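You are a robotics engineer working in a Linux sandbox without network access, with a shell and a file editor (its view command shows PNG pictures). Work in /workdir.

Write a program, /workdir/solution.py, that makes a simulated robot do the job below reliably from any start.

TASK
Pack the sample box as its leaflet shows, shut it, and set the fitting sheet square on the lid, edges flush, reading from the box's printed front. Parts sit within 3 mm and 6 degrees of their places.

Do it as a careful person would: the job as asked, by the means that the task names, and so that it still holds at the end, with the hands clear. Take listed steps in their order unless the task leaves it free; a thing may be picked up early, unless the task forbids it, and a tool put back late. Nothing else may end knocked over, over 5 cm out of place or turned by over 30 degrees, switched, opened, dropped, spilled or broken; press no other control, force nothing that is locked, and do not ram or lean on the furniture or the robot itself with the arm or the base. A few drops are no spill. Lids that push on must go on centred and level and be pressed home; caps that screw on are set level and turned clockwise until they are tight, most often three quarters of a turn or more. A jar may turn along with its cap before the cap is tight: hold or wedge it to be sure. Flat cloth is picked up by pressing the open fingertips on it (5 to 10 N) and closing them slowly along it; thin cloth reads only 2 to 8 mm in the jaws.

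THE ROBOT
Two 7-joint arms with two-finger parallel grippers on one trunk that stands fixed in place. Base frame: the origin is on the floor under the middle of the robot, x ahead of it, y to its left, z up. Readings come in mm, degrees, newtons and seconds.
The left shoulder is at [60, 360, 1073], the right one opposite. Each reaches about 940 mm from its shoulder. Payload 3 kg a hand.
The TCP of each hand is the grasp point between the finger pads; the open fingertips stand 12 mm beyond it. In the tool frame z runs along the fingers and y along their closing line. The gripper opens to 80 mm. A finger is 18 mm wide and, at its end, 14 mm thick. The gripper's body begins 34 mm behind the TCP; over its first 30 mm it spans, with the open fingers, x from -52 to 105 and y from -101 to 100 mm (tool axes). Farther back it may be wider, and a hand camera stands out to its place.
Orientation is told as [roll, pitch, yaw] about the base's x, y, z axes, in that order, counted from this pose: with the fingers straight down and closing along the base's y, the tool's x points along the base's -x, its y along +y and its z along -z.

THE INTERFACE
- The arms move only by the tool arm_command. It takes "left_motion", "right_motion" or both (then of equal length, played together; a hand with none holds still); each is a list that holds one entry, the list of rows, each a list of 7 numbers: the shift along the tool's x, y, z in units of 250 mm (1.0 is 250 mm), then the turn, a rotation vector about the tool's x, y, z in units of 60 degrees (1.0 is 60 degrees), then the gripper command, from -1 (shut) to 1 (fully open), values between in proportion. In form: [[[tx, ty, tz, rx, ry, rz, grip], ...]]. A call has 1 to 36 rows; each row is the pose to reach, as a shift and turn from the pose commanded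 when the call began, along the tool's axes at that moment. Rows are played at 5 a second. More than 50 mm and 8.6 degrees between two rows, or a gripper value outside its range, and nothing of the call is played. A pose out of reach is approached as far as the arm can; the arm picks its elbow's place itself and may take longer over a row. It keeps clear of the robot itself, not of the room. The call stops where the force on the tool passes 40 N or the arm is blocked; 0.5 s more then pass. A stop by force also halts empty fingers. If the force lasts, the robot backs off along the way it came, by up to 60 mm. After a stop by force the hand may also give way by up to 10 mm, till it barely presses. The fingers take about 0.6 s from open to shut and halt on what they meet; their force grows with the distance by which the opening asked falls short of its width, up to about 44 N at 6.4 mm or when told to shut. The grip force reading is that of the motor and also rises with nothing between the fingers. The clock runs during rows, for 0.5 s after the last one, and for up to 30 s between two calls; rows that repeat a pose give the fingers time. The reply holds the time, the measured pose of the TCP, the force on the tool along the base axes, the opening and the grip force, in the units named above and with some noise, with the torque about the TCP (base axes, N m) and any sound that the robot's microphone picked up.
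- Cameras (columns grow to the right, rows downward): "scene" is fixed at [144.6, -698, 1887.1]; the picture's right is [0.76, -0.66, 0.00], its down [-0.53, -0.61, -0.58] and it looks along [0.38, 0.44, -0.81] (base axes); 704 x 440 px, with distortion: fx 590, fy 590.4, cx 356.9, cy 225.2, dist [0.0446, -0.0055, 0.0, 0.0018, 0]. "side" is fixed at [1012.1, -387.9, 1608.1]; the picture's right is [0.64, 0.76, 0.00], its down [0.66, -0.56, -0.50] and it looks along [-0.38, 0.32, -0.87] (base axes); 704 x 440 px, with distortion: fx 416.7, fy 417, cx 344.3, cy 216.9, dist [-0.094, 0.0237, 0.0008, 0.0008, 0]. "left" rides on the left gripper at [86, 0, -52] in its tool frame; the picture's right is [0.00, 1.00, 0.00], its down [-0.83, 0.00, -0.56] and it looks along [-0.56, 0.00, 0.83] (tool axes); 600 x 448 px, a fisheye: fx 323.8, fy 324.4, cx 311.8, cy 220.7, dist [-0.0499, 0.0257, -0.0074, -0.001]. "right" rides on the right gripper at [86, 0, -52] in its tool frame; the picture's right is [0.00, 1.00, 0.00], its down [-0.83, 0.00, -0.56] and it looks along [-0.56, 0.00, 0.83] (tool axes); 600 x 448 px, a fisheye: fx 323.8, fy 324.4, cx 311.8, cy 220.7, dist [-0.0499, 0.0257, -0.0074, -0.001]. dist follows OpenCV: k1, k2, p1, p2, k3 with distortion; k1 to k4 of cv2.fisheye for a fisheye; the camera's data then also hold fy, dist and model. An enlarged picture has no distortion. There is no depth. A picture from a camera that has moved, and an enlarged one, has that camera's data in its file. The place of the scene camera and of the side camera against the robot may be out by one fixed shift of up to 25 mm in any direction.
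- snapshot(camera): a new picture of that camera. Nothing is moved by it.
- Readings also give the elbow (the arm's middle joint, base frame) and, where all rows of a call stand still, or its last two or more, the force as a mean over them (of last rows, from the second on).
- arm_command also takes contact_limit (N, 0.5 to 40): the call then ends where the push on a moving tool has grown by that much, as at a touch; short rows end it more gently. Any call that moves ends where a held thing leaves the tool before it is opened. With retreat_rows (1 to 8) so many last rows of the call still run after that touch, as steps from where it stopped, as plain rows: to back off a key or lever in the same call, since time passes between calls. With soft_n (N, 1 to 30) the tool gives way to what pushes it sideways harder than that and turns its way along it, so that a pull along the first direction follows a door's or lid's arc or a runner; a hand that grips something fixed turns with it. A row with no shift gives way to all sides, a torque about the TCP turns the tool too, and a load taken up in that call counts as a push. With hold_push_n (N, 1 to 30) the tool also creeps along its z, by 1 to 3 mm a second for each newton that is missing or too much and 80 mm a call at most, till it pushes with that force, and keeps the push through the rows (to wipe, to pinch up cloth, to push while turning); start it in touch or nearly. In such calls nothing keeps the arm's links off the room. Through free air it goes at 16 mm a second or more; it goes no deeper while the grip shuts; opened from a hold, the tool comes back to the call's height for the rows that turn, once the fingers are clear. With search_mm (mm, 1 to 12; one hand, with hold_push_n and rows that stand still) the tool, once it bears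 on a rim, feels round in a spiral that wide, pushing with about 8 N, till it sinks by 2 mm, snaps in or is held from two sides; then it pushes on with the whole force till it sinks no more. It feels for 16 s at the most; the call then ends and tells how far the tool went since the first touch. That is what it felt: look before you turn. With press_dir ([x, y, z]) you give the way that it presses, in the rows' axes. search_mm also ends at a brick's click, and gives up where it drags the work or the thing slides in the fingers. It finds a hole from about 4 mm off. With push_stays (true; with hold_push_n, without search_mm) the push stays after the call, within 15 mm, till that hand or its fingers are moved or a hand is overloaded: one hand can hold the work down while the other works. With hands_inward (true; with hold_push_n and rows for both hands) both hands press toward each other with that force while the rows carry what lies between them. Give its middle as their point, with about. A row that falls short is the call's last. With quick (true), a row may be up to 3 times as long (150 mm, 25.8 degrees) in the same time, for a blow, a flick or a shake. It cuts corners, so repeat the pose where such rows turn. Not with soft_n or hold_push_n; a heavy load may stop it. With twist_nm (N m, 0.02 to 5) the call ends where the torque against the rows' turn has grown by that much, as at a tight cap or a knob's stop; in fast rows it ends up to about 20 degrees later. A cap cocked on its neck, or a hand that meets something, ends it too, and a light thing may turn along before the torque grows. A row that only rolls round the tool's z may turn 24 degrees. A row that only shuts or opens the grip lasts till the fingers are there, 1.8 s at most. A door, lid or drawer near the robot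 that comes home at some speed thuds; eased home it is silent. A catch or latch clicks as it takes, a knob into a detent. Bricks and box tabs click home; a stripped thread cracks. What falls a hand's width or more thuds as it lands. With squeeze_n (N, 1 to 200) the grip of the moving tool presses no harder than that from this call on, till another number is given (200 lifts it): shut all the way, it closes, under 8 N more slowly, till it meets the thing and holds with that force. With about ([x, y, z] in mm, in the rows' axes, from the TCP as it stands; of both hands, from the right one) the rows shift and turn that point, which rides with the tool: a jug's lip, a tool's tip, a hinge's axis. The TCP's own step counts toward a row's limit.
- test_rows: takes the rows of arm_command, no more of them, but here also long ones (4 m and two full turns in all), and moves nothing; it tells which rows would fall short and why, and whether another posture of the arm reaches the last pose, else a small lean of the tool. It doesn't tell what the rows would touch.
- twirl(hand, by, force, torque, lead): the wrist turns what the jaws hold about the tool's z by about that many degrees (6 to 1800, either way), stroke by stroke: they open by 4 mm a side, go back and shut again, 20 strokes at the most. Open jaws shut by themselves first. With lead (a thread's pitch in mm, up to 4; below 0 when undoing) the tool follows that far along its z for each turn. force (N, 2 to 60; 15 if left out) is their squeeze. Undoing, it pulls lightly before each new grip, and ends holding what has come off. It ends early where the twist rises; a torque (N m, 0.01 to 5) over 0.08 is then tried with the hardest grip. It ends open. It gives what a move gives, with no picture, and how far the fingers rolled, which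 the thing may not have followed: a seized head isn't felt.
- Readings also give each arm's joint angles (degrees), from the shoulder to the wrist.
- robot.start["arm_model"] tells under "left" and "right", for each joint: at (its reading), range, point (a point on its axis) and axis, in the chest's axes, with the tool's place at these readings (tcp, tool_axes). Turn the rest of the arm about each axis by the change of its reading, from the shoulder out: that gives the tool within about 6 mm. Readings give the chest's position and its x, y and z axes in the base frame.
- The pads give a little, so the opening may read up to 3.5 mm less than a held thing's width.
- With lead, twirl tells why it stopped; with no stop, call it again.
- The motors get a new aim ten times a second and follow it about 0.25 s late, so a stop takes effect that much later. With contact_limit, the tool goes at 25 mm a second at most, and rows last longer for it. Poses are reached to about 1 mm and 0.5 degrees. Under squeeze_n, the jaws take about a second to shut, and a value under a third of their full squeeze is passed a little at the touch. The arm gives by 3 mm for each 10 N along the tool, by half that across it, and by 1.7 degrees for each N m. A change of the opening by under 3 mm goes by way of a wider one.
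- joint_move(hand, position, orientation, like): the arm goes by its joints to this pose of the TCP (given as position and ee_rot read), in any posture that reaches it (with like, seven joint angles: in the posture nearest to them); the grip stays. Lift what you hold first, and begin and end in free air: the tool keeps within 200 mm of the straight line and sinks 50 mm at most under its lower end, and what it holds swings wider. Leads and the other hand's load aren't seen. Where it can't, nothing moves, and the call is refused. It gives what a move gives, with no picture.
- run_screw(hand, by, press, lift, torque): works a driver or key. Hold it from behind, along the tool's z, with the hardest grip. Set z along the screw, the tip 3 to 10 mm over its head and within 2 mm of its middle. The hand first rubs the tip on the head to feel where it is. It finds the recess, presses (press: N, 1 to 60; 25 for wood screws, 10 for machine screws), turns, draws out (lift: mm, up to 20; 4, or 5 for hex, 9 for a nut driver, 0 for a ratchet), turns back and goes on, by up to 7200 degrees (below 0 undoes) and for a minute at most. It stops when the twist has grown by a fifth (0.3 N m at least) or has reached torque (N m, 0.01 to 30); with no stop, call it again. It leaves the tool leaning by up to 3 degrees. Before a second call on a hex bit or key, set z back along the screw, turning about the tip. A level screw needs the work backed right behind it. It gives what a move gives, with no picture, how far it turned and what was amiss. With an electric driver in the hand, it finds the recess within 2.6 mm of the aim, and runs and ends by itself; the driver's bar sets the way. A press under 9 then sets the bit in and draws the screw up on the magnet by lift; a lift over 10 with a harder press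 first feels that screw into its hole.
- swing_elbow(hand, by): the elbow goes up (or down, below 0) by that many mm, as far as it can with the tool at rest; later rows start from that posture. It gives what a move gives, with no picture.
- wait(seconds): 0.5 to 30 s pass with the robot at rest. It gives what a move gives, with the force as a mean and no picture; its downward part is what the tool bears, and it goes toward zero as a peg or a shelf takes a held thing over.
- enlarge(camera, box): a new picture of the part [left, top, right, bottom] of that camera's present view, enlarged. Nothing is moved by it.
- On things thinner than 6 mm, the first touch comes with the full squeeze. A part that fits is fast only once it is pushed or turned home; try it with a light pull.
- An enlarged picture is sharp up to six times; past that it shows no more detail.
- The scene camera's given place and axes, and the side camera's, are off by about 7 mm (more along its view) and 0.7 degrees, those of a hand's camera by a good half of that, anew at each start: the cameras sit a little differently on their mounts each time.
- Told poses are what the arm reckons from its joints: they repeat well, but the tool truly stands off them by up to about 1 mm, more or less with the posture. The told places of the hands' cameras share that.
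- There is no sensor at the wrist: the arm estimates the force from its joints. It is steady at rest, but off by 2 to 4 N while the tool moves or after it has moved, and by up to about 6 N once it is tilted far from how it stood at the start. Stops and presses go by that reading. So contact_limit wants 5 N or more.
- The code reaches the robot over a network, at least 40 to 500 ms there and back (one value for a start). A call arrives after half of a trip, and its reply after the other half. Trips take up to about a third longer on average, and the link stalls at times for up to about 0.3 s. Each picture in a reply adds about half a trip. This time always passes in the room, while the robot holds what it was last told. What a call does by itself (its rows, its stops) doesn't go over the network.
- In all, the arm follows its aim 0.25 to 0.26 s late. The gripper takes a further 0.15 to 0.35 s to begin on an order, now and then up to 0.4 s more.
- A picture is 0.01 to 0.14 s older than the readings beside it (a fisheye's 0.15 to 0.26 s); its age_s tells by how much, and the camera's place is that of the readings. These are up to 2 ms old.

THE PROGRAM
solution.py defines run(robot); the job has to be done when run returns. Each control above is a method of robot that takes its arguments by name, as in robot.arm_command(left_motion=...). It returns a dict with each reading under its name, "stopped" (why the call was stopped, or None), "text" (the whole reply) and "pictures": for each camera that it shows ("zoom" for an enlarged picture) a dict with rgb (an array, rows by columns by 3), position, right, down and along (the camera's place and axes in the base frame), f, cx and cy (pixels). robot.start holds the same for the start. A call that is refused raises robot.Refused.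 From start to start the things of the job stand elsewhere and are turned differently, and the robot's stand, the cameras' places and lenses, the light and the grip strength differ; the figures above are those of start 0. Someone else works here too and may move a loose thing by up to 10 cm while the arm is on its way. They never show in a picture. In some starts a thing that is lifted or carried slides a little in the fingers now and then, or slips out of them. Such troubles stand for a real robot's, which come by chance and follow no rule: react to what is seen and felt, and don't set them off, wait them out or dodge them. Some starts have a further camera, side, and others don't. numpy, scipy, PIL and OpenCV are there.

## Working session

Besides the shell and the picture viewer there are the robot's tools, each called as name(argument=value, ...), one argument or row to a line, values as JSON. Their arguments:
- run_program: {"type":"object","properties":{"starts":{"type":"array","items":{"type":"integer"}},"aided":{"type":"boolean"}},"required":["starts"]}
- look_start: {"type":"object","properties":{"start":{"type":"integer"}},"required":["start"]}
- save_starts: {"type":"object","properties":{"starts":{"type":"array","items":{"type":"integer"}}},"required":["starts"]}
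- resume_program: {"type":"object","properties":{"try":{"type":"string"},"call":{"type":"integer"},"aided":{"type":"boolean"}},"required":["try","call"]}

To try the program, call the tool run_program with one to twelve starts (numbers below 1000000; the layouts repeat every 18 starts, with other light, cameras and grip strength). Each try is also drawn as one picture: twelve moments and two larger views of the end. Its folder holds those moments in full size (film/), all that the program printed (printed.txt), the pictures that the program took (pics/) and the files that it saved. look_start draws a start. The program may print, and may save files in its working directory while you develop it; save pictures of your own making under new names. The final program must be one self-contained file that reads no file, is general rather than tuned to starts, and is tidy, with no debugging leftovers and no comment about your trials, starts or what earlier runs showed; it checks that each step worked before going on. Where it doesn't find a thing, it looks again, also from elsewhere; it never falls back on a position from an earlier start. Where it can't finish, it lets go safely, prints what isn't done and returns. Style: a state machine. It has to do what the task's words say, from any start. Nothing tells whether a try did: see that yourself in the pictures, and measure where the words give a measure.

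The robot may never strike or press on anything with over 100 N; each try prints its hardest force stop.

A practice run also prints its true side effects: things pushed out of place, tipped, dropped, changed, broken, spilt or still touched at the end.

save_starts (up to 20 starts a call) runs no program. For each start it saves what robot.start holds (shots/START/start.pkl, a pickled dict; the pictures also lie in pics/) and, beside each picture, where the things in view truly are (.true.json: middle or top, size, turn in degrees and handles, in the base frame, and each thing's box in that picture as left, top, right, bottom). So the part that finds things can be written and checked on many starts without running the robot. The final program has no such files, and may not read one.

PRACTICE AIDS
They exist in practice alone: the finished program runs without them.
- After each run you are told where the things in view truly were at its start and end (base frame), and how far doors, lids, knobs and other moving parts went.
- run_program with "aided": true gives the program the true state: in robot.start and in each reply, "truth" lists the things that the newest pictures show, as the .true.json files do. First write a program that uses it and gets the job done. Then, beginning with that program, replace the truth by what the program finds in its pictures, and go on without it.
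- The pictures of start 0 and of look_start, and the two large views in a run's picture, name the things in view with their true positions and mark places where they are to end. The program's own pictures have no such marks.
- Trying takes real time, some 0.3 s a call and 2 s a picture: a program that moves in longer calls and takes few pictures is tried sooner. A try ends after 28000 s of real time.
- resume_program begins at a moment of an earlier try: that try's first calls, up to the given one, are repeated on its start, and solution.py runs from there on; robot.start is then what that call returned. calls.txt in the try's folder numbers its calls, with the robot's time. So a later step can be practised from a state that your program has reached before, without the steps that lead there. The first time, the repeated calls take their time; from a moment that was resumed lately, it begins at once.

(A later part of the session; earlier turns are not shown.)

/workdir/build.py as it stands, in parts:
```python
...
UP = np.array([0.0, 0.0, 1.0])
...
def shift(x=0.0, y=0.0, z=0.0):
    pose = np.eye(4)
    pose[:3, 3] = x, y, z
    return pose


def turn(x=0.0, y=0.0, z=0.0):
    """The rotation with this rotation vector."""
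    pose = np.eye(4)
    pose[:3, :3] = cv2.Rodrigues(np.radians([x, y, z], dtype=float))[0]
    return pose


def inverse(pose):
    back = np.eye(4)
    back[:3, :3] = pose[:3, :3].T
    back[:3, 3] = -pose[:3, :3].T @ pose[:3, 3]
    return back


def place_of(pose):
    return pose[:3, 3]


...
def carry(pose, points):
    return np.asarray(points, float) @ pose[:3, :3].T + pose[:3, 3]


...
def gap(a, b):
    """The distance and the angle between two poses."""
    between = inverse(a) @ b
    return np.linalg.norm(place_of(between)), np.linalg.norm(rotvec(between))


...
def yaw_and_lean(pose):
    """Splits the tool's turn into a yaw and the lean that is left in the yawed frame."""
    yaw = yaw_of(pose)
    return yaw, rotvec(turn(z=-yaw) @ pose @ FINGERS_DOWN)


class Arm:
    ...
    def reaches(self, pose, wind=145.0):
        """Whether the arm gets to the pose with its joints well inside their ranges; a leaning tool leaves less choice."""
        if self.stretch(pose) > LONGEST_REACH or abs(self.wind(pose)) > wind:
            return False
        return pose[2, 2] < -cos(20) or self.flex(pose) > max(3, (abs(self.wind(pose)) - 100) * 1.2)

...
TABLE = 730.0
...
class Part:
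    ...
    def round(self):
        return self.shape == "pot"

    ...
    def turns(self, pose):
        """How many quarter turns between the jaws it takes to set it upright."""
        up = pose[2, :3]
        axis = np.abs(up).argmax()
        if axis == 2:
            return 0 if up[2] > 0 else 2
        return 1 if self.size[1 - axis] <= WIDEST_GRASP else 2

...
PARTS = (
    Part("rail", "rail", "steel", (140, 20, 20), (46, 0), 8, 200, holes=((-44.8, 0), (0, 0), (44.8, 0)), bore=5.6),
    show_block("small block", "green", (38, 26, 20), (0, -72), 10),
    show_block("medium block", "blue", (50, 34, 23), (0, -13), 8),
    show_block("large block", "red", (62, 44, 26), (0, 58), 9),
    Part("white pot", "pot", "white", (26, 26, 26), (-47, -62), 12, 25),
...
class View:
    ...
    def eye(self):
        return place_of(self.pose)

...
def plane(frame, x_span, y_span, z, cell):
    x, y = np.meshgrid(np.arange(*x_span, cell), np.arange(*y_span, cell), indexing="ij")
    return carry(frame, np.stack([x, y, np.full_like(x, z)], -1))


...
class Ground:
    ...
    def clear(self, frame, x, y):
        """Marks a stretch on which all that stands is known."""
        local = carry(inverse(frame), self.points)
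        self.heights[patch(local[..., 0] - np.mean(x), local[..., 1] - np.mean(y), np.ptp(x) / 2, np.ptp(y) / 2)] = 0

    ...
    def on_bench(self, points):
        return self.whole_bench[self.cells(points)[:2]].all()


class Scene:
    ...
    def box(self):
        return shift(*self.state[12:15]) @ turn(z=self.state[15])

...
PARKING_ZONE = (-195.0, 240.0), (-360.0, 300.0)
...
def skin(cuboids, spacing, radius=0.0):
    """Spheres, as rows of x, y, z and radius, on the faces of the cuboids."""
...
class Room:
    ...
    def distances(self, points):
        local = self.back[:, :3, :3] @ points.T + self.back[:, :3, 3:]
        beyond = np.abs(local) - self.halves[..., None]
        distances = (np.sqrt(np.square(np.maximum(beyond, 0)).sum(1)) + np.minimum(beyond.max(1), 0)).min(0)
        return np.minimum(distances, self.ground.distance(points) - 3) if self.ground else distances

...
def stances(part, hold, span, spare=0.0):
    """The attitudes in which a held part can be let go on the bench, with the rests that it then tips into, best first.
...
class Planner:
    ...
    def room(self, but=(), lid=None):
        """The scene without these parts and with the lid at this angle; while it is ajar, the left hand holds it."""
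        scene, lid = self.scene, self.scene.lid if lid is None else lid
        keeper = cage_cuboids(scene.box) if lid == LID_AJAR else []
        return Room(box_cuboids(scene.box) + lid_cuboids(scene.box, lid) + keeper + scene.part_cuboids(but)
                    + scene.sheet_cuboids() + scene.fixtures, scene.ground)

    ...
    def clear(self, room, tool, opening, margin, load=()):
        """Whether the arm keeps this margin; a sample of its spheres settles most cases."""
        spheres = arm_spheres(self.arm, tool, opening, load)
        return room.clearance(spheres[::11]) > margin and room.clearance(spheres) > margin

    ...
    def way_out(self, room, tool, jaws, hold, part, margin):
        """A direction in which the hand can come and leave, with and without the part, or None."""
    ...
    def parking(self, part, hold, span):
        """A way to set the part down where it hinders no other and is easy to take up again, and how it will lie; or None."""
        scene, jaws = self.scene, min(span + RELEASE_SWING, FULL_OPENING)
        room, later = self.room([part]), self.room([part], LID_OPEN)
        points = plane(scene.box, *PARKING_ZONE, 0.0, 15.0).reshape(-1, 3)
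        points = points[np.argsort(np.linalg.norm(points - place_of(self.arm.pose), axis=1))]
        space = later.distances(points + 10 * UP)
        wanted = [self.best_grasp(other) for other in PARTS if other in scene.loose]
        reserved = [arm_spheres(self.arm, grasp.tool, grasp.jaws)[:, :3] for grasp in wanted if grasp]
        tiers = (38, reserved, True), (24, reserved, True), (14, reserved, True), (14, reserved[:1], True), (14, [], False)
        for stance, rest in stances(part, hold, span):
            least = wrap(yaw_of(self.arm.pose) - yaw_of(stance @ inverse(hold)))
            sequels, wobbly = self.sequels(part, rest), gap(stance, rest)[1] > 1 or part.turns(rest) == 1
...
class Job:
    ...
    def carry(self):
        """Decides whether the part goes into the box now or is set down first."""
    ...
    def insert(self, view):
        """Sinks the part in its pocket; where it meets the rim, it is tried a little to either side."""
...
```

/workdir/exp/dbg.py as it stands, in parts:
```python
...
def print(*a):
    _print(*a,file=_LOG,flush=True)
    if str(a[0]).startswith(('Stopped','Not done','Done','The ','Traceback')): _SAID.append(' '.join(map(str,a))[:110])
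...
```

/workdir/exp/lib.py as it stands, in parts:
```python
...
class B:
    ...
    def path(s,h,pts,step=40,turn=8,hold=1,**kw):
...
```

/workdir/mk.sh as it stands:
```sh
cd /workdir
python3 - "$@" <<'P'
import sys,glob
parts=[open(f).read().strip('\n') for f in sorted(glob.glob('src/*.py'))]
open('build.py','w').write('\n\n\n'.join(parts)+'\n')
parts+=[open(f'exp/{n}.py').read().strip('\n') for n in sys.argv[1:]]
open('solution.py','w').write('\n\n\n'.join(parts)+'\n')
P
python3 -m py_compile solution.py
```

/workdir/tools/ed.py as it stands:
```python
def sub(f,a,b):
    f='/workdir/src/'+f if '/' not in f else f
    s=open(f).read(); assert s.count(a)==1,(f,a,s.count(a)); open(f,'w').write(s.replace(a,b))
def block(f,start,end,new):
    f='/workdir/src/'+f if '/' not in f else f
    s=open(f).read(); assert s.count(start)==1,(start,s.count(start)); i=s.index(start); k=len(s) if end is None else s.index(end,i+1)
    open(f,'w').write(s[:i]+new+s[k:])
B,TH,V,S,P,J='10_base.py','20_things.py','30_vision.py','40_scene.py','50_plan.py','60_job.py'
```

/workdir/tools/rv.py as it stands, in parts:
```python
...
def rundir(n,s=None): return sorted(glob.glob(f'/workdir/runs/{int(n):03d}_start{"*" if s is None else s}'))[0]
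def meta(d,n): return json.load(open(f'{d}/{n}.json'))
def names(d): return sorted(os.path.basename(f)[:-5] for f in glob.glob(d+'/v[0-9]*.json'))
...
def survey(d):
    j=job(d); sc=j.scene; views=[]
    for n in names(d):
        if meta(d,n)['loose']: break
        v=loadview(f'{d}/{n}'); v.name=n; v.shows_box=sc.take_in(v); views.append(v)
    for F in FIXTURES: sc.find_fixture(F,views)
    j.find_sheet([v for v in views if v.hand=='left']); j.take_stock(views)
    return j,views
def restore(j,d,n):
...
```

```bash
cd /workdir; cat > /tmp/d.py <<'E'
import sys; sys.path.insert(0,'/workdir/tools')
from rv import *
d=rundir(32); j,_=survey(d)
for a in (j.right,j.left): a.can_follow=lambda *a:True
ns=[n for n in names(d) if 778<int(n[1:])<815]; print(ns)
for n in ns:
    m=meta(d,n)
    if m['hold']:
        h=np.array(m['hold']); print(n,place_of(h),h[:3,2],[(PARTS[6].turns(r),round(gap(s,r)[1]),yaw_and_lean(s@inverse(h))[1].round()) for s,r in stances(PARTS[6],h,32)])
E
python3 /tmp/d.py; grep -n "v79[0-9] held\|v81[0-9] held" runs/032*/log.txt
(time python3 tools/t_flip.py 3 small,medium,large,white,orange,yellow 0,4,8,12,16) > /tmp/f1.txt 2>&1 & (time python3 tools/t_flip.py 4 small,medium,large,white,orange,yellow 1,5,7,10,11) > /tmp/f2.txt 2>&1; wait; cat /tmp/f1.txt /tmp/f2.txt
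```

```text
['v782', 'v790', 'v793', 'v799', 'v803', 'v811', 'v814']
v790 [-6.71  0.    8.49] [ 0.95  0.   -0.31] [(0, 15, array([ 0., 57., -0.])), (1, 0, array([  0., -18.,  -0.]))]
v793 [-5.79 -0.08  8.73] [ 0.95  0.   -0.31] [(0, 15, array([ 0., 57.,  0.])), (1, 0, array([  0., -18.,   0.]))]
v811 [-3.85  0.    7.56] [ 0.95  0.   -0.31] [(0, 18, array([ 0., 54., -0.])), (1, 0, array([  0., -18.,   0.]))]
v814 [-3.23 -0.08  7.81] [ 0.95 -0.   -0.3 ] [(0, 18, array([-0., 54.,  0.])), (1, 0, array([  0., -18.,  -0.]))]
373:   v790 held w 30.7 d [ 0.95 -0.08  0.27] [ 0.01 -0.21  0.  ] in box [-220.06   84.82   12.36] [-98.36 -45.39 -97.15]
377:   v793 held w 30.7 d [-0.01 -0.03  0.05] [ 0.01 -0.08  0.  ] 
386:   v811 held w 30.7 d [ 0.66 -0.08  0.27] [ 0.01 -0.31 -0.  ] 
389:   v814 held w 30.7 d [-2.57 -0.21  2.41] [ 0.02 -2.34 -0.02] in box [-212.9    87.51    9.71] [ -28.78   -4.98 -157.36]
393:   v818 held w 30.7 d [0.04 0.02 0.09] [-0.01 -0.07 -0.01] in box [-212.86   87.92   14.48] [ -24.97   -4.24 -158.42]
8 small block 5 1>0[p48 q-23 s18] 1
8 medium block 1 2>1[p42 q-30 s18] 1>0[p48 q-23 s18] 4
8 large block 4 1>0[p48 q-28 s15] 1
8 white pot 2 1>1[p8 q8 s0] 1>0[p-12 q54 s24] 3
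8 orange pack 2 1>0[p48 q-25 s18] 1
8 yellow pot 1 2>1[p-18 q53 s18] 1>0[p48 q-26 s15] 2
12 small block 4 1>1[p0 q-1 s0] 1>0[p-18 q46 s27] 6
12 medium block 2 1>1[p8 q7 s0] 1>0[p48 q-23 s18] 6
12 large block 5 1>0[p-12 q61 s18] 3
12 white pot 1 2>1[p42 q-25 s24] 1>0[p-12 q53 s24] 3
12 orange pack 3 1>0[p-18 q52 s21] 2
12 yellow pot 1 2>1[p-24 q54 s12] 1>0[p-6 q56 s27] 4
16 small block 2 1>0[p0 q60 s30] 3
16 medium block 1 2>1[p-12 q59 s18] 1>0[p-18 q47 s24] 7
16 large block 3 1>0[p48 q-24 s18] 4
16 white pot 1 2>1[p42 q-27 s21] 1>0[p42 q-27 s21] 2
16 orange pack 3 1>0[p-18 q51 s21] 2
16 yellow pot 1 2>1[p42 q-26 s21] 1>0[p-18 q55 s18] 2
4 small block 4 1>0[p-24 q39 s27] 2
4 medium block 4 1>0[p-18 q48 s24] 1
4 large block 1 2>1[p-24 q65 s0] 1>0[p42 q-28 s18] 6
4 white pot 2 1>0[p-6 q58 s27] 1
4 orange pack 1 2>1[p42 q-26 s21] 1>0[p-18 q45 s27] 7
4 yellow pot 2 L NOGRASP 0
0 small block 4 1>0[p-18 q48 s27] 3
0 medium block 2 1>0[p48 q-25 s18] 1
0 large block 3 1>0[p-24 q52 s15] 1
0 white pot 2 1>0[p-18 q52 s21] 1
0 orange pack 4 1>1[p0 q-1 s0] 1>0[p-24 q48 s18] 6
0 yellow pot 1 2>1[p42 q-24 s24] 1>0[p42 q-26 s21] 2

real	1m28.318s
user	1m27.245s
sys	0m0.259s
7 small block 4 1>0[p48 q-22 s18] 2
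7 medium block 5 1>0[p-12 q48 s30] 3
7 large block 3 L 1>0[p-42 q36 s12] 2
7 white pot 1 2>1[p42 q-27 s21] 1>0[p-18 q53 s18] 2
7 orange pack 1 2>1[p42 q-38 s12] 1>0[p48 q-25 s15] 4
7 yellow pot 1 2>1[p42 q-29 s18] 1>0[p-12 q56 s21] 3
10 small block 4 1>1[p0 q-0 s0] 1>0[p-12 q48 s30] 7
10 medium block 1 2>1[p-24 q56 s9] 1>0[p-18 q54 s21] 7
10 large block 4 1>0[p-24 q48 s18] 1
10 white pot 2 1>1[p36 q35 s0] 1>0[p-24 q49 s15] 3
10 orange pack 5 1>0[p-24 q49 s18] 1
10 yellow pot 1 2>1[p42 q-29 s18] 1>0[p48 q-25 s18] 2
5 small block 2 L 1>1[p-24 q-22 s0] 1>0[p-18 q46 s24] 8
5 medium block 5 1>1[p-8 q-7 s0] 1>0[p48 q-24 s18] 6
5 large block 1 2>1[p-18 q64 s6] 1>1[p-16 q65 s9] 1>1[p-36 q-35 s0] 1>0[p42 q-32 s18] 23
5 white pot 1 2>1[p42 q-25 s24] 1>0[p-18 q50 s21] 3
5 orange pack 1 2>1[p48 q-26 s15] 1>0[p-12 q48 s30] 7
5 yellow pot 1 2>1[p42 q-29 s18] 1>0[p36 q-26 s27] 2
11 small block 1 2>2[p-0 q0 s0] 2>1[p-24 q61 s6] 1>0[p-24 q42 s24] 11
11 medium block 1 2>1[p48 q-27 s15] 1>0[p42 q-15 s30] 5
11 large block 1 2>1[p-24 q56 s9] 1>0[p30 q-33 s27] 6
11 white pot 1 2>1[p-24 q51 s15] 1>0[p-24 q52 s15] 3
11 orange pack 4 1>0[p-24 q50 s15] 1
11 yellow pot 2 1>1[p-0 q1 s0] 1>0[p48 q-15 s27] 3
1 small block 4 1>0[p48 q-19 s24] 3
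1 medium block 2 1>0[p48 q-27 s15] 1
1 large block 3 1>0[p-30 q49 s12] 2
1 white pot 1 2>1[p42 q-25 s24] 1>0[p-12 q54 s24] 3
1 orange pack 4 1>0[p48 q-14 s27] 1
1 yellow pot 2 1>0[p-24 q54 s12] 1

real	2m3.940s
user	2m3.290s
sys	0m0.231s
```

```bash
cd /workdir; cat > /tmp/d.py <<'E'
import sys; sys.path.insert(0,'/workdir/tools')
from rv import *
d=rundir(32); j,_=survey(d)
for a in (j.right,j.left): a.can_follow=lambda *a:True
v,m=restore(j,d,'v790'); h=np.array(meta(d,'v793')['hold']); p=PARTS[6]; pl=j.planner; sc=j.scene
r=pl.parking(p,h,32); print(p.turns(r[1]),carry(inverse(sc.box),place_of(r[1])),yaw_and_lean(r[0].tool))
st,rest=stances(p,h,32)[0]; c=Counter(); room=pl.room([p])
points = plane(sc.box, *PARKING_ZONE, 0.0, 15.0).reshape(-1, 3); space=room.distances(points+10*UP)
sur=skin([(np.eye(4), p.half + 25)], 12)[:, :3]
for pt,yaw in product(points[space>24][::3],range(0,360,30)):
    spot=shift(*pt)@turn(z=yaw); tool=spot@st@inverse(h)
    if not sc.ground.on_bench(carry(spot@rest,sur)): c['off']+=1
    elif not j.right.reaches(tool,125): c['reach']+=1
    elif not pl.clear(room,tool,47,2): c['clear']+=1
    elif pl.way_out(room,tool,47,h,p,2.0) is None: c['way']+=1
    else: c['ok']+=1
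print(c, sc.box[2,3])
E
python3 /tmp/d.py; sed -n 372,392p runs/032*/log.txt | cut -c1-200
```

```text
1 [-135. -150.   16.] (np.float64(-3.072677479583707), array([  0.01, -17.79,   0.  ]))
Counter({'off': 2348, 'reach': 872, 'clear': 428}) 729.1109576209855
   grip 30.7
   v790 held w 30.7 d [ 0.95 -0.08  0.27] [ 0.01 -0.21  0.  ] in box [-220.06   84.82   12.36] [-98.36 -45.39 -97.15]
#790 t=2040 set_aside yellow pot r
   parking [-135. -150.   16.] [ -8.06 -89.74  -8.06] (np.float64(-3.072677479583707), array([  0.01, -17.79,   0.  ]))
   v793 no box
   v793 held w 30.7 d [-0.01 -0.03  0.05] [ 0.01 -0.08  0.  ] 
   doubt yellow pot [ 508. -197.  745.] truth ([509.0, -197.0, 746.0], -93.0, 90)
#797 t=2068 examine 
   settle yellow pot [ 509. -197.  746.] z [-1.    0.03  0.  ] turns 1 truth ([509.0, -197.0, 746.0], -93.0, 90)
#800 t=2070 pick yellow pot r
   v803 no box
#803 t=2076 close_on  -3 [  0. -18.   0.] jaws 48.0 out [0. 0. 1.]
   grip 30.7
   v811 no box
   v811 held w 30.7 d [ 0.66 -0.08  0.27] [ 0.01 -0.31 -0.  ] 
#811 t=2087 set_aside yellow pot r
   parking [-135. -150.   14.] [  0.     0.   -69.99] (np.float64(-62.80580357975108), array([-0.  , 54.31, -0.  ]))
   v814 held w 30.7 d [-2.57 -0.21  2.41] [ 0.02 -2.34 -0.02] in box [-212.9    87.51    9.71] [ -28.78   -4.98 -157.36]
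#814 t=2092 set_aside yellow pot r
   elbow [-2.0, 33.4, 6.5, 122.9, 51.3, 63.5, 26.1]
   parking [-135. -150.   14.] [  0.    0.  -69.7] (np.float64(-62.449157318902316), array([-0.02, 56.64, -0.  ]))
```

```bash
cd /workdir; cat > /tmp/e.py <<'E'
import sys; sys.path.insert(0,'/workdir/tools')
from ed import *
sub(P,"plane(scene.box, *PARKING_ZONE, 0.0, 15.0)","plane(scene.box, *PARKING_ZONE, TABLE - scene.box[2, 3], 15.0)")
E
python3 /tmp/e.py; sh mk.sh dbg; cat tools/slips.py; python3 tools/slips.py 2>&1 | head -40
```

```text
import sys,re; sys.path.insert(0,'/workdir/tools')
from rv import *
for d in sorted(glob.glob('/workdir/runs/0[2-9][0-9]_start*')):
    if not os.path.exists(d+'/log.txt') or int(d.split('/')[-1][:3])<int(sys.argv[1]): continue
    L=open(d+'/log.txt').read().split('\n'); N=names(d)
    for i,l in enumerate(L):
        if 'slipped out' in l:
            n=int(re.match(r'#(\d+)',L[i-1]).group(1)); part=l.split('The ')[1].split(' slipped')[0]
            st=[x for x in L[:i] if re.match(r'#\d+ t=\d+ (pack|set_aside|close_on)',x)][-1][:40]
            stop=[x for x in L[i-5:i] if 'STOP' in x]
            b=[x for x in N if int(x[1:])<=n][-1]; a=[x for x in N if int(x[1:])>n]
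            m=meta(d,b); box=shift(*m['state'][12:15])@turn(z=m['state'][15]); out=None
            for x in a:
                t=[t for t in meta(d,x)['truth'] or [] if t['name']==TN[PN[part]]]
                if t: out=t[0]; break
            print(d[-11:],part,'|',st,'|',stop and stop[-1][2:22],'| from',carry(inverse(box),np.array(m['tool'])[:3,3]).round(),'to',out and carry(inverse(box),out['centre']).round(),x,{k:v for k,v in out.items() if k not in('name','centre','box','boxes')} if out else '')
Traceback (most recent call last):
  File "/workdir/tools/slips.py", line 4, in <module>
    if not os.path.exists(d+'/log.txt') or int(d.split('/')[-1][:3])<int(sys.argv[1]): continue
                                                                         ~~~~~~~~^^^
IndexError: list index out of range
```

run_program(
  starts=[4,7,10,5,11,17],
  aided=true,
)

```text
start 4: the program ran to its end; ended at 559 s after 331 calls; force stops 0; side effects: none; picture: runs/033_start4/film.png
truly, at the start (base frame, mm): white sample box middle [585.0, -50.0, 759.0], turned -93.0 degrees; sample rail middle [812.0, -141.0, 740.0], turned -111.0 degrees; large show block middle [708.0, -214.0, 743.0], turned -62.0 degrees; medium show block middle [492.0, -217.0, 741.0], turned 134.0 degrees; small show block middle [809.0, -305.0, 740.0], turned -28.0 degrees; yellow grease pot middle [652.0, -363.0, 744.0], turned 39.0 degrees; white cap pot middle [657.0, -304.0, 743.0], turned -178.0 degrees; orange seal pack middle [563.0, -263.0, 742.0], turned -98.0 degrees; fitting sheet middle [660.0, 163.0, 765.0], turned 5.0 degrees; sheet rest middle [660.0, 163.0, 747.0], turned -79.0 degrees; sample box lid middle [731.0, -56.0, 827.0], turned to 150.0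 degrees (shut 0.0, open 150.0); blue camera head middle [572.0, -438.0, 779.0], turned -90.0 degrees; green magnet head middle [634.0, -438.0, 781.0], turned -90.0 degrees; red probe head middle [696.0, -438.0, 775.0], turned -90.0 degrees; tool block middle [665.0, -438.0, 763.0], turned -90.0 degrees; yellow nozzle head middle [758.0, -438.0, 776.0], turned -90.0 degrees
truly, at the end (base frame, mm): white sample box middle [587.0, -54.0, 759.0], turned -94.0 degrees; sample rail middle [634.0, -57.0, 764.0], turned 86.0 degrees; large show block middle [592.0, 4.0, 767.0], turned -94.0 degrees; medium show block middle [586.0, -66.0, 765.0], turned -94.0 degrees; small show block middle [582.0, -125.0, 764.0], turned 86.0 degrees; yellow grease pot middle [545.0, 11.0, 768.0], turned -68.0 degrees; white cap pot middle [535.0, -113.0, 767.0], turned -59.0 degrees; orange seal pack middle [539.0, -51.0, 766.0], turned 86.0 degrees; fitting sheet middle [588.0, -54.0, 791.0], turned -94.0 degrees; blue camera head middle [572.0, -438.0, 779.0], turned -90.0 degrees; green magnet head middle [634.0, -438.0, 781.0], turned -90.0 degrees; red probe head middle [696.0, -438.0, 775.0], turned -90.0 degrees; dock post middle [645.0, -528.0, 775.0], turned -94.0 degrees; tool block middle [665.0, -438.0, 763.0], turned -90.0 degrees
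truly, parts that move: sample box lid turns from 0 (shut) to 150 (open) degrees: 150 at the start, -0 to 150 on the way, -0 at the end
The medium block slipped out of the fingers. | Done.

start 7: the program ran to its end; ended at 556 s after 318 calls; force stops 0; side effects: none; picture: runs/033_start7/film.png
truly, at the start (base frame, mm): white sample box middle [576.0, -79.0, 759.0], turned -88.0 degrees; sample rail middle [842.0, -341.0, 740.0], turned -137.0 degrees; large show block middle [758.0, -136.0, 743.0], turned 132.0 degrees; medium show block middle [497.0, -338.0, 741.0], turned 147.0 degrees; small show block middle [730.0, -273.0, 740.0], turned -91.0 degrees; yellow grease pot middle [647.0, -291.0, 744.0], turned 23.0 degrees; white cap pot middle [570.0, -375.0, 743.0], turned 40.0 degrees; orange seal pack middle [524.0, -247.0, 742.0], turned 21.0 degrees; fitting sheet middle [726.0, 159.0, 765.0], turned -6.0 degrees; sheet rest middle [726.0, 159.0, 747.0], turned -90.0 degrees; sample box lid middle [722.0, -73.0, 827.0], turned to 150.0 degrees (shut 0.0, open 150.0); blue camera head middle [572.0, -438.0, 779.0], turned -90.0 degrees; green magnet head middle [634.0, -438.0, 781.0], turned -90.0 degrees; red probe head middle [696.0, -438.0, 775.0], turned -90.0 degrees; tool block middle [665.0, -438.0, 763.0], turned -90.0 degrees; dock post middle [645.0, -528.0, 775.0], turned -94.0 degrees
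truly, at the end (base frame, mm): white sample box middle [573.0, -82.0, 759.0], turned -87.0 degrees; sample rail middle [618.0, -80.0, 764.0], turned -88.0 degrees; large show block middle [570.0, -25.0, 767.0], turned 92.0 degrees; medium show block middle [573.0, -95.0, 765.0], turned -88.0 degrees; small show block middle [577.0, -153.0, 764.0], turned -87.0 degrees; yellow grease pot middle [522.0, -23.0, 768.0], turned 158.0 degrees; white cap pot middle [529.0, -147.0, 767.0], turned -48.0 degrees; orange seal pack middle [524.0, -86.0, 766.0], turned 93.0 degrees; fitting sheet middle [574.0, -82.0, 791.0], turned -87.0 degrees; blue camera head middle [572.0, -438.0, 779.0], turned -90.0 degrees; green magnet head middle [634.0, -438.0, 781.0], turned -90.0 degrees; red probe head middle [696.0, -438.0, 775.0], turned -90.0 degrees; dock post middle [645.0, -528.0, 775.0], turned -94.0 degrees; tool block middle [665.0, -438.0, 763.0], turned -90.0 degrees
truly, parts that move: sample box lid turns from 0 (shut) to 150 (open) degrees: 150 at the start, -0 to 150 on the way, -0 at the end
Done.

start 10: the program ran to its end; ended at 465 s after 334 calls; force stops 0; side effects: none; picture: runs/033_start10/film.png
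truly, at the start (base frame, mm): white sample box middle [596.0, -53.0, 759.0], turned -79.0 degrees; sample rail middle [791.0, -312.0, 740.0], turned -91.0 degrees; large show block middle [691.0, -271.0, 743.0], turned -142.0 degrees; medium show block middle [866.0, -290.0, 741.0], turned -96.0 degrees; small show block middle [597.0, -349.0, 740.0], turned 125.0 degrees; yellow grease pot middle [477.0, -316.0, 744.0], turned -56.0 degrees; white cap pot middle [744.0, -357.0, 743.0], turned -140.0 degrees; orange seal pack middle [585.0, -265.0, 742.0], turned -101.0 degrees; fitting sheet middle [615.0, 190.0, 765.0], turned -17.0 degrees; blue camera head middle [572.0, -438.0, 779.0], turned -90.0 degrees; sample box lid middle [739.0, -25.0, 827.0], turned to 150.0 degrees (shut 0.0, open 150.0); sheet rest middle [615.0, 190.0, 747.0], turned -101.0 degrees; green magnet head middle [634.0, -438.0, 781.0], turned -90.0 degrees; red probe head middle [696.0, -438.0, 775.0], turned -90.0 degrees; tool block middle [665.0, -438.0, 763.0], turned -90.0 degrees; dock post middle [645.0, -528.0, 775.0], turned -94.0 degrees
truly, at the end (base frame, mm): white sample box middle [599.0, -51.0, 759.0], turned -79.0 degrees; sample rail middle [644.0, -43.0, 764.0], turned 100.0 degrees; large show block middle [588.0, 5.0, 767.0], turned -79.0 degrees; medium show block middle [601.0, -65.0, 765.0], turned 101.0 degrees; small show block middle [612.0, -121.0, 764.0], turned -79.0 degrees; yellow grease pot middle [541.0, 1.0, 768.0], turned 79.0 degrees; white cap pot middle [564.0, -121.0, 767.0], turned 130.0 degrees; orange seal pack middle [551.0, -60.0, 766.0], turned 101.0 degrees; fitting sheet middle [598.0, -49.0, 791.0], turned -79.0 degrees; sample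 box lid middle [595.0, -52.0, 789.0], turned to -0.0 degrees (shut 0.0, open 150.0); blue camera head middle [572.0, -438.0, 779.0], turned -90.0 degrees; sheet rest middle [615.0, 190.0, 747.0], turned -101.0 degrees; green magnet head middle [634.0, -438.0, 781.0], turned -90.0 degrees; red probe head middle [696.0, -438.0, 775.0], turned -90.0 degrees; dock post middle [645.0, -528.0, 775.0], turned -94.0 degrees; tool block middle [665.0, -438.0, 763.0], turned -90.0 degrees
truly, parts that move: sample box lid turns from 0 (shut) to 150 (open) degrees: 150 at the start, -0 to 150 on the way, -0 at the end
Stopped: could not square the sheet | Not done: set the sheet on the lid

start 5: the program ran to its end; ended at 698 s after 377 calls; force stops 0; side effects: none; picture: runs/033_start5/film.png
truly, at the start (base frame, mm): white sample box middle [594.0, -115.0, 759.0], turned -87.0 degrees; sample rail middle [746.0, -264.0, 740.0], turned -101.0 degrees; large show block middle [523.0, -403.0, 743.0], turned 91.0 degrees; medium show block middle [656.0, -305.0, 741.0], turned -19.0 degrees; small show block middle [835.0, -162.0, 740.0], turned -90.0 degrees; yellow grease pot middle [839.0, -401.0, 744.0], turned 160.0 degrees; white cap pot middle [513.0, -329.0, 743.0], turned 43.0 degrees; orange seal pack middle [586.0, -296.0, 742.0], turned -74.0 degrees; fitting sheet middle [617.0, 108.0, 765.0], turned -5.0 degrees; blue camera head middle [572.0, -488.0, 779.0], turned -90.0 degrees; sheet rest middle [617.0, 108.0, 747.0], turned -89.0 degrees; sample box lid middle [740.0, -108.0, 827.0], turned to 150.0 degrees (shut 0.0, open 150.0); green magnet head middle [634.0, -488.0, 781.0], turned -90.0 degrees; tool block middle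 [665.0, -488.0, 763.0], turned -90.0 degrees; red probe head middle [696.0, -488.0, 775.0], turned -90.0 degrees; dock post middle [645.0, -578.0, 775.0], turned -94.0 degrees
truly, at the end (base frame, mm): white sample box middle [599.0, -120.0, 759.0], turned -88.0 degrees; sample rail middle [646.0, -118.0, 764.0], turned -89.0 degrees; large show block middle [598.0, -63.0, 767.0], turned -88.0 degrees; medium show block middle [600.0, -133.0, 765.0], turned 92.0 degrees; small show block middle [603.0, -193.0, 764.0], turned -88.0 degrees; yellow grease pot middle [550.0, -61.0, 768.0], turned -36.0 degrees; white cap pot middle [554.0, -184.0, 767.0], turned 178.0 degrees; orange seal pack middle [551.0, -123.0, 766.0], turned 92.0 degrees; fitting sheet middle [600.0, -120.0, 791.0], turned -88.0 degrees; blue camera head middle [572.0, -488.0, 779.0], turned -90.0 degrees; green magnet head middle [634.0, -488.0, 781.0], turned -90.0 degrees; red probe head middle [696.0, -488.0, 775.0], turned -90.0 degrees; tool block middle [665.0, -488.0, 763.0], turned -90.0 degrees; green block pack middle [585.0, 586.0, 748.0], turned -4.0 degrees; dock post middle [645.0, -578.0, 775.0], turned -94.0 degrees
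truly, parts that move: sample box lid turns from 0 (shut) to 150 (open) degrees: 150 at the start, -0 to 150 on the way, -0 at the end
Done.

start 11: the program ran to its end; ended at 246 s after 157 calls; force stops 0; side effects: none; picture: runs/033_start11/film.png
truly, at the start (base frame, mm): white sample box middle [680.0, -100.0, 759.0], turned -90.0 degrees; sample rail middle [887.0, -326.0, 740.0], turned 106.0 degrees; large show block middle [844.0, -188.0, 743.0], turned 173.0 degrees; medium show block middle [589.0, -347.0, 741.0], turned 142.0 degrees; small show block middle [637.0, -421.0, 740.0], turned -40.0 degrees; yellow grease pot middle [747.0, -336.0, 744.0], turned -125.0 degrees; white cap pot middle [602.0, -282.0, 743.0], turned -22.0 degrees; orange seal pack middle [697.0, -260.0, 742.0], turned -13.0 degrees; fitting sheet middle [750.0, 128.0, 765.0], turned -17.0 degrees; blue camera head middle [672.0, -488.0, 779.0], turned -90.0 degrees; sheet rest middle [750.0, 128.0, 747.0], turned -101.0 degrees; sample box lid middle [825.0, -100.0, 827.0], turned to 150.0 degrees (shut 0.0, open 150.0); green magnet head middle [734.0, -488.0, 781.0], turned -90.0 degrees
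truly, at the end (base frame, mm): white sample box middle [683.0, -99.0, 759.0], turned -90.0 degrees; sample rail middle [729.0, -99.0, 764.0], turned 90.0 degrees; large show block middle [844.0, -188.0, 743.0], turned 173.0 degrees; medium show block middle [589.0, -347.0, 741.0], turned 142.0 degrees; small show block middle [682.0, -171.0, 764.0], turned 90.0 degrees; yellow grease pot middle [747.0, -336.0, 744.0], turned -125.0 degrees; white cap pot middle [602.0, -282.0, 743.0], turned -22.0 degrees; orange seal pack middle [697.0, -260.0, 742.0], turned -13.0 degrees; fitting sheet middle [750.0, 128.0, 765.0], turned -17.0 degrees; blue camera head middle [672.0, -488.0, 779.0], turned -90.0 degrees; green magnet head middle [734.0, -488.0, 781.0], turned -90.0 degrees
truly, parts that move: sample box lid turns from 0 (shut) to 150 (open) degrees: 150 at the start, 150 to 150 on the way, 150 at the end
Stopped: could not get the small block into its pocket | Not done: pack the small block, pack the medium block, pack the large block, pack the white pot, pack the oran

start 17: the program ran to its end; ended at 607 s after 383 calls; force stops 0; side effects: none; picture: runs/033_start17/film.png
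truly, at the start (base frame, mm): white sample box middle [611.0, 85.0, 759.0], turned -88.0 degrees; sample rail middle [787.0, 6.0, 740.0], turned 20.0 degrees; large show block middle [486.0, 14.0, 743.0], turned 82.0 degrees; medium show block middle [718.0, -114.0, 741.0], turned -32.0 degrees; small show block middle [621.0, -136.0, 740.0], turned 39.0 degrees; yellow grease pot middle [490.0, -92.0, 744.0], turned -91.0 degrees; white cap pot middle [497.0, -195.0, 743.0], turned -63.0 degrees; orange seal pack middle [564.0, -86.0, 742.0], turned -89.0 degrees; fitting sheet middle [716.0, 315.0, 765.0], turned 4.0 degrees; blue camera head middle [572.0, -288.0, 779.0], turned -90.0 degrees; green magnet head middle [634.0, -288.0, 781.0], turned -90.0 degrees; red probe head middle [696.0, -288.0, 775.0], turned -90.0 degrees; tool block middle [665.0, -288.0, 763.0], turned -90.0 degrees; dock post middle [645.0, -378.0, 775.0], turned -94.0 degrees; yellow nozzle head middle [758.0, -288.0, 776.0], turned -90.0 degrees; dock post middle [745.0, -378.0, 775.0], turned -85.0 degrees
truly, at the end (base frame, mm): white sample box middle [614.0, 80.0, 759.0], turned -90.0 degrees; sample rail middle [657.0, 79.0, 764.0], turned -90.0 degrees; large show block middle [614.0, 137.0, 767.0], turned -90.0 degrees; medium show block middle [614.0, 66.0, 765.0], turned 90.0 degrees; small show block middle [613.0, 8.0, 764.0], turned 90.0 degrees; yellow grease pot middle [566.0, 141.0, 768.0], turned 13.0 degrees; white cap pot middle [565.0, 18.0, 767.0], turned 40.0 degrees; orange seal pack middle [565.0, 79.0, 766.0], turned 90.0 degrees; fitting sheet middle [614.0, 80.0, 791.0], turned -90.0 degrees; blue camera head middle [572.0, -288.0, 779.0], turned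 -90.0 degrees; green magnet head middle [634.0, -288.0, 781.0], turned -90.0 degrees; dock post middle [645.0, -378.0, 775.0], turned -94.0 degrees; red probe head middle [696.0, -288.0, 775.0], turned -90.0 degrees; dock beam middle [560.0, -598.0, 747.0], turned -90.0 degrees; tool block middle [665.0, -288.0, 763.0], turned -90.0 degrees; beam rest middle [560.0, -598.0, 736.0], turned -90.0 degrees
truly, parts that move: sample box lid turns from 0 (shut) to 150 (open) degrees: 150 at the start, -0 to 150 on the way, -0 at the end
Done.
```

```bash
cd /workdir; grep -n "" runs/033_start10/log.txt | sed -n '/locate_sheet/,$p' | cut -c1-170 | head -70; echo; sed -n '/pick small/,$p' runs/033_start11/log.txt | cut -c1-170 | head -70
```

```text
119:#217 t=344 locate_sheet 
120:   v219 no box
121:   v221 sheet [-234.37   60.85  -25.03] [  -0.     -0.   -117.64]
122:#221 t=348 scoop_sheet 
123:   posture left [38.5, -2.5, -22.2, 146.8, -129.7, 17.6, 52.2]
124:   v226 no box
125:   v226 sheet [-234.49   60.28  -25.87] [ 0.    0.   62.19]
126:   grip 0.0
127:#238 t=374 lay_sheet 
128:#248 t=397 locate_sheet 
129:  #250 short left [ 84.44 155.9 ] joints [163.6, -25.1, -114.7, 131.4, 68.4, -32.7, -165.6] F [-1.5, 1.6, -2.7] w 80.1
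130:  #252 short left [125.16 146.07] joints [163.9, -24.6, -115.0, 131.1, 70.1, -32.4, -166.3] F [-0.7, -0.1, -2.0] w 80.1
131:   v253 sheet None
132:   v253 sheet None
133:   v253 sheet None
134:   v253 sheet None
135:   v253 sheet [-2.44  0.22 -0.24] [  -0.     -0.   -179.22]
136:#253 t=401 square_sheet 
137:  #254 short left [91.5  91.84] joints [164.2, -24.4, -115.2, 130.7, 71.6, -32.0, -167.1] F [-0.8, -1.0, -1.5] w 80.1
138:   v255 sheet [-2.37 -0.23 -0.38] [0.   0.   0.68]
139:  #256 short left [207.3  136.26] joints [164.3, -24.4, -115.3, 130.6, 71.9, -32.4, -166.9] F [-0.9, -0.3, -1.4] w 80.1
140:  #260 short left [216.63 134.91] joints [163.8, -24.8, -114.6, 129.8, 74.8, -32.6, -168.9] F [-1.3, -0.7, -1.8] w 80.1
141:  #261 short left [8.   0.71] joints [163.1, -26.0, -114.4, 130.9, 71.9, -32.9, -166.4] F [-2.3, 0.2, -0.7] w 80.1
142:#264 t=411 square_sheet 
143:  #265 short left [114.7   86.56] joints [163.9, -21.1, -113.2, 121.3, 97.8, -32.6, -188.0] F [-1.3, 0.1, -0.2] w 80.1
144:   v266 no box
145:   v266 sheet [-2.26  0.06 -0.05] [0.   0.   0.72]
146:#266 t=412 locate_sheet 
147:  #267 short left [103.62 149.18] joints [163.7, -21.0, -113.1, 121.4, 97.9, -32.5, -188.1] F [-0.4, 0.4, -0.3] w 80.1
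148:  #269 short left [126.99 139.33] joints [163.4, -21.4, -112.8, 120.8, 99.0, -33.0, -189.0] F [1.4, -1.0, 0.4] w 80.1
149:   v270 sheet [-2.71 -0.75 -0.25] [  -0.     -0.   -179.46]
150:#270 t=414 square_sheet 
151:  #271 short left [111.9  85.6] joints [163.6, -21.0, -112.9, 121.5, 98.5, -33.0, -187.6] F [0.0, -1.6, -0.9] w 80.1
152:   v272 sheet [-2.77 -0.88 -0.29] [0.   0.   0.45]
153:  #273 short left [243.48 130.33] joints [163.2, -21.0, -112.7, 121.5, 98.8, -32.9, -187.5] F [1.0, -0.2, -0.2] w 80.1
154:  #277 short left [249.43 128.46] joints [163.2, -21.0, -113.0, 122.1, 98.2, -32.7, -184.8] F [0.3, -0.7, 0.8] w 80.1
155:  #278 short left [9.55 0.1 ] joints [164.3, -21.3, -114.2, 123.7, 94.8, -32.3, -181.1] F [-1.0, 0.3, -1.0] w 80.1
156:  #279 short left [6.78 0.05] joints [164.8, -22.0, -114.9, 124.4, 92.2, -32.0, -179.2] F [-0.5, 0.2, 0.2] w 80.1
157:#281 t=424 square_sheet 
158:  #282 short left [138.94  82.8 ] joints [163.3, -17.5, -113.9, 115.1, 114.7, -33.0, -201.0] F [-1.3, -1.0, -0.6] w 80.1
159:   v283 no box
160:   v283 sheet [-3.1  -0.22 -0.19] [0.   0.   0.63]
161:#283 t=425 locate_sheet 
162:  #284 short left [126.25 145.64] joints [163.0, -17.3, -113.8, 115.3, 114.8, -32.9, -201.1] F [0.0, -1.0, -0.3] w 80.1
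163:  #286 short left [136.56 135.47] joints [163.4, -17.0, -114.2, 115.7, 114.4, -33.1, -199.7] F [-1.5, -0.4, -0.9] w 80.1
164:   v287 sheet None
165:   v287 sheet None
166:   v287 sheet None
167:   v287 sheet None
168:   v287 sheet [-2.68  0.05 -0.31] [  -0.     -0.   -179.22]
169:#287 t=427 square_sheet 
170:  #288 short left [136.15  81.28] joints [163.3, -17.2, -114.0, 115.7, 114.8, -33.5, -199.6] F [-1.0, 0.6, -0.6] w 80.1
171:   v289 sheet [-2.76  0.11 -0.42] [0.   0.   0.79]
172:  #290 short left [272.24 126.3 ] joints [163.1, -16.7, -114.1, 116.2, 114.6, -32.6, -198.9] F [-1.0, 0.3, -1.0] w 80.1
173:  #294 short left [277.95 124.6 ] joints [163.9, -16.6, -115.0, 117.0, 113.6, -32.5, -195.9] F [-1.0, 0.2, 0.0] w 80.1
174:  #295 short left [8.51 0.  ] joints [164.8, -16.9, -115.9, 118.4, 110.9, -31.8, -192.9] F [-2.1, -0.4, 0.7] w 80.1
175:  #298 short left [11.89  0.46] joints [164.2, -13.6, -117.0, 111.8, 125.9, -32.7, -208.8] F [0.1, 0.1, 1.6] w 80.1
176:#298 t=437 square_sheet 
177:  #299 short left [156.78  79.65] joints [164.5, -13.3, -117.3, 112.3, 125.6, -32.7, -207.6] F [-0.6, -1.8, -0.9] w 80.1
178:   v300 no box
179:   v300 sheet [-3.32  0.09 -0.16] [0.   0.   0.76]
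180:#300 t=438 locate_sheet 
181:  #301 short left [144.26 142.24] joints [164.3, -13.2, -117.3, 112.5, 125.5, -32.5, -207.5] F [-1.3, 0.2, 0.0] w 80.1
182:  #303 short left [144.77 132.26] joints [164.7, -12.9, -117.7, 112.9, 125.0, -32.7, -206.0] F [0.6, -2.0, -2.7] w 80.1
183:   v304 sheet None
184:   v304 sheet None
185:   v304 sheet None
186:   v304 sheet None
187:   v304 sheet [-2.84  0.7  -0.26] [  -0.     -0.   -179.25]
188:#304 t=440 square_sheet 

#50 t=102 pick small block r
   v053 no box
#53 t=106 close_on  -40 [  0. -16.   0.] jaws 35.0 out [0. 0. 1.]
   grip 25.4
   v061 no box
   v061 held w 25.4 d [ 0.73 -0.14  0.07] [ 0.04  0.24 -0.1 ] 
#61 t=117 pack small block r
   v063 held w 25.4 d [ 0.12 -0.02  0.14] [-0.02  0.48 -0.01] in box [ 0.76 -0.05 48.24] [  0.63   0.23 179.78]
   v066 held w 25.4 d [ 0.18  0.   -0.13] [-0.03 -0.72  0.01] in box [ 0.15  0.16 16.02] [ -1.09   0.35 179.79]
   v069 held w 25.4 d None 
#70 t=133 withdraw 
   v072 held w 25.4 d [-0.1  -0.03 -0.06] [-0.02 -0.1   0.01] in box [-0.29  0.05 63.78] [ -0.11  -0.1  179.81]
#72 t=135 pack small block r
   v074 held w 25.4 d [ 0.02 -0.    0.19] [-0.01  0.75  0.01] in box [-0.37 -0.26 47.76] [  1.08  -0.07 179.81]
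   v077 held w 25.4 d [ 0.21 -0.02 -0.13] [-0.03 -0.7   0.  ] in box [-0.07  0.03 16.42] [   1.15   -0.22 -179.77]
   v080 held w 25.4 d [-1.38  0.02 -2.08] [ 0.    1.39 -0.01] in box [0.57 0.12 4.87] [  -2.22    0.13 -179.77]
   v084 held w 25.4 d None 
#85 t=151 withdraw 
   v087 held w 25.4 d [ 1.21 -0.02  2.01] [-0.   -1.48  0.  ] in box [-1.71  0.15 61.99] [   2.6    -0.16 -179.84]
#87 t=154 pack small block r
   v089 held w 25.4 d [ 0.02 -0.01 -0.01] [ 0.   -0.04  0.01] in box [ 0.01  0.33 47.22] [   0.16   -0.44 -179.87]
   v092 held w 25.4 d [0.21 0.01 0.02] [-0.01  0.04  0.01] in box [-0.17  0.45 16.61] [  0.41   0.33 179.79]
   v095 held w 25.4 d None 
#96 t=165 withdraw 
   v098 held w 25.4 d [-0.17 -0.02 -0.04] [ 0.01 -0.    0.  ] in box [ 0.14 -0.44 64.13] [   0.47   -0.36 -179.67]
#98 t=168 pack small block r
   v100 held w 25.4 d [-0.04  0.    0.01] [-0.01 -0.05  0.01] in box [ 0.05 -0.51 47.77] [  0.08  -0.47 179.82]
   v103 held w 25.4 d [0.2  0.01 0.04] [0.   0.05 0.02] in box [ 0.14  0.47 15.83] [  0.39   0.23 179.84]
   v106 held w 25.4 d None 
#107 t=179 withdraw 
   v109 held w 25.4 d [-0.22 -0.02 -0.02] [ 0.    0.01 -0.  ] in box [-0.03  0.15 63.39] [   0.4    -0.34 -179.69]
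#109 t=181 pack small block r
   v111 held w 25.4 d [ 0.05 -0.02 -0.03] [-0.01 -0.04  0.  ] in box [-0.66 -0.57 48.2 ] [  0.31   0.18 179.8 ]
   v114 held w 25.4 d [0.28 0.01 0.01] [-0.02 -0.03  0.01] in box [-0.99  0.17 16.08] [   0.19    0.08 -179.74]
   v117 held w 25.4 d [-2.56 -0.14 -1.68] [-0.01  1.18  0.03] in box [ 2.23 -0.04  4.48] [  1.77   0.54 179.7 ]
  #120 STOP in row 2 (right hand): the force on the tool changed by as much as 
  #120 short right [10.49  0.21] joints [-29.8, 55.5, 46.5, 104.2, -35.4, 35.9, -58.8] F [-1.1, -1.1, -0.6] w 25.4
   v121 held w 25.4 d [2.03 0.07 1.9 ] [ 0.01 -1.08 -0.01] in box [-1.46  0.27 10.27] [   1.55    0.33 -179.98]
   v125 held w 25.4 d [ 1.09 -0.19 -2.13] [ 0.18 -9.09  0.23] in box [1.74 0.48 4.46] [-14.17   0.27 179.23]
  #128 STOP in row 3 (right hand): the force on the tool changed by as much as 
  #128 short right [6.9  0.23] joints [-21.9, 51.8, 40.7, 102.0, -39.2, 40.3, -52.5] F [1.5, 0.3, 0.6] w 25.4
   v129 held w 25.4 d [-0.3   0.16  2.18] [-0.06 10.61  0.04] in box [-3.03  0.55  7.26] [ -16.69    0.   -179.07]
  #132 STOP in row 3 (right hand): the force on the tool changed by as much as 
  #132 short right [7.01 0.26] joints [-29.3, 55.5, 46.2, 104.2, -34.3, 35.2, -59.6] F [-0.2, -0.8, 1.3] w 25.4
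   v133 held w 25.4 d [-0.39  0.04  0.03] [-0.03 -0.31 -0.04] in box [2.25 0.56 9.72] [ -0.69  -0.13 179.93]
  #136 STOP in row 3 (right hand): the force on the tool changed by as much as 
  #136 short right [8.67 0.31] joints [-29.3, 55.0, 45.9, 104.3, -34.5, 35.5, -59.8] F [-0.9, -0.4, -1.3] w 25.4
   v137 held w 25.4 d [0.12 0.04 0.08] [-0.02  0.04 -0.01] in box [-2.69 -0.28  9.88] [  -0.39   -0.1  -179.79]
#138 t=216 withdraw 
   v140 held w 25.4 d [-0.13 -0.   -0.14] [ 0.02 -0.04 -0.06] in box [-2.45 -0.26 64.29] [  -0.21   -0.15 -179.76]
#140 t=218 pack small block r
   v142 held w 25.4 d [ 0.07  0.01 -0.06] [-0.02 -0.03 -0.01] in box [-0.58  0.75 48.02] [  -0.17   -0.14 -179.75]
   v145 held w 25.4 d [ 0.25 -0.02  0.05] [-0.04 -0.09 -0.02] in box [-0.72  0.37 15.56] [ -0.51  -0.24 179.95]
   v148 held w 25.4 d None 
#149 t=230 withdraw 
   v151 held w 25.4 d [-0.35  0.02  0.  ] [ 0.03  0.12 -0.03] in box [ 0.06  0.37 63.61] [   0.05    0.02 -179.89]
#151 t=232 pack small block r
Stopped: could not get the small block into its pocket
  #152 STOP in row 15 (right hand): the force on the tool changed by as much as
  #152 short right [34.49  0.11] joints [-28.2, 55.8, 44.7, 104.0, -34.4, 34.3, -59.7] F [-1.1, -1.4, 0.7] w 25.4
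Not done: pack the small block, pack the medium block, pack the large block, pack the white pot, pack the orange pack, pack the yellow pot, shut the lid, set the sheet on
calls 157 time 246.4 cpu 25
```

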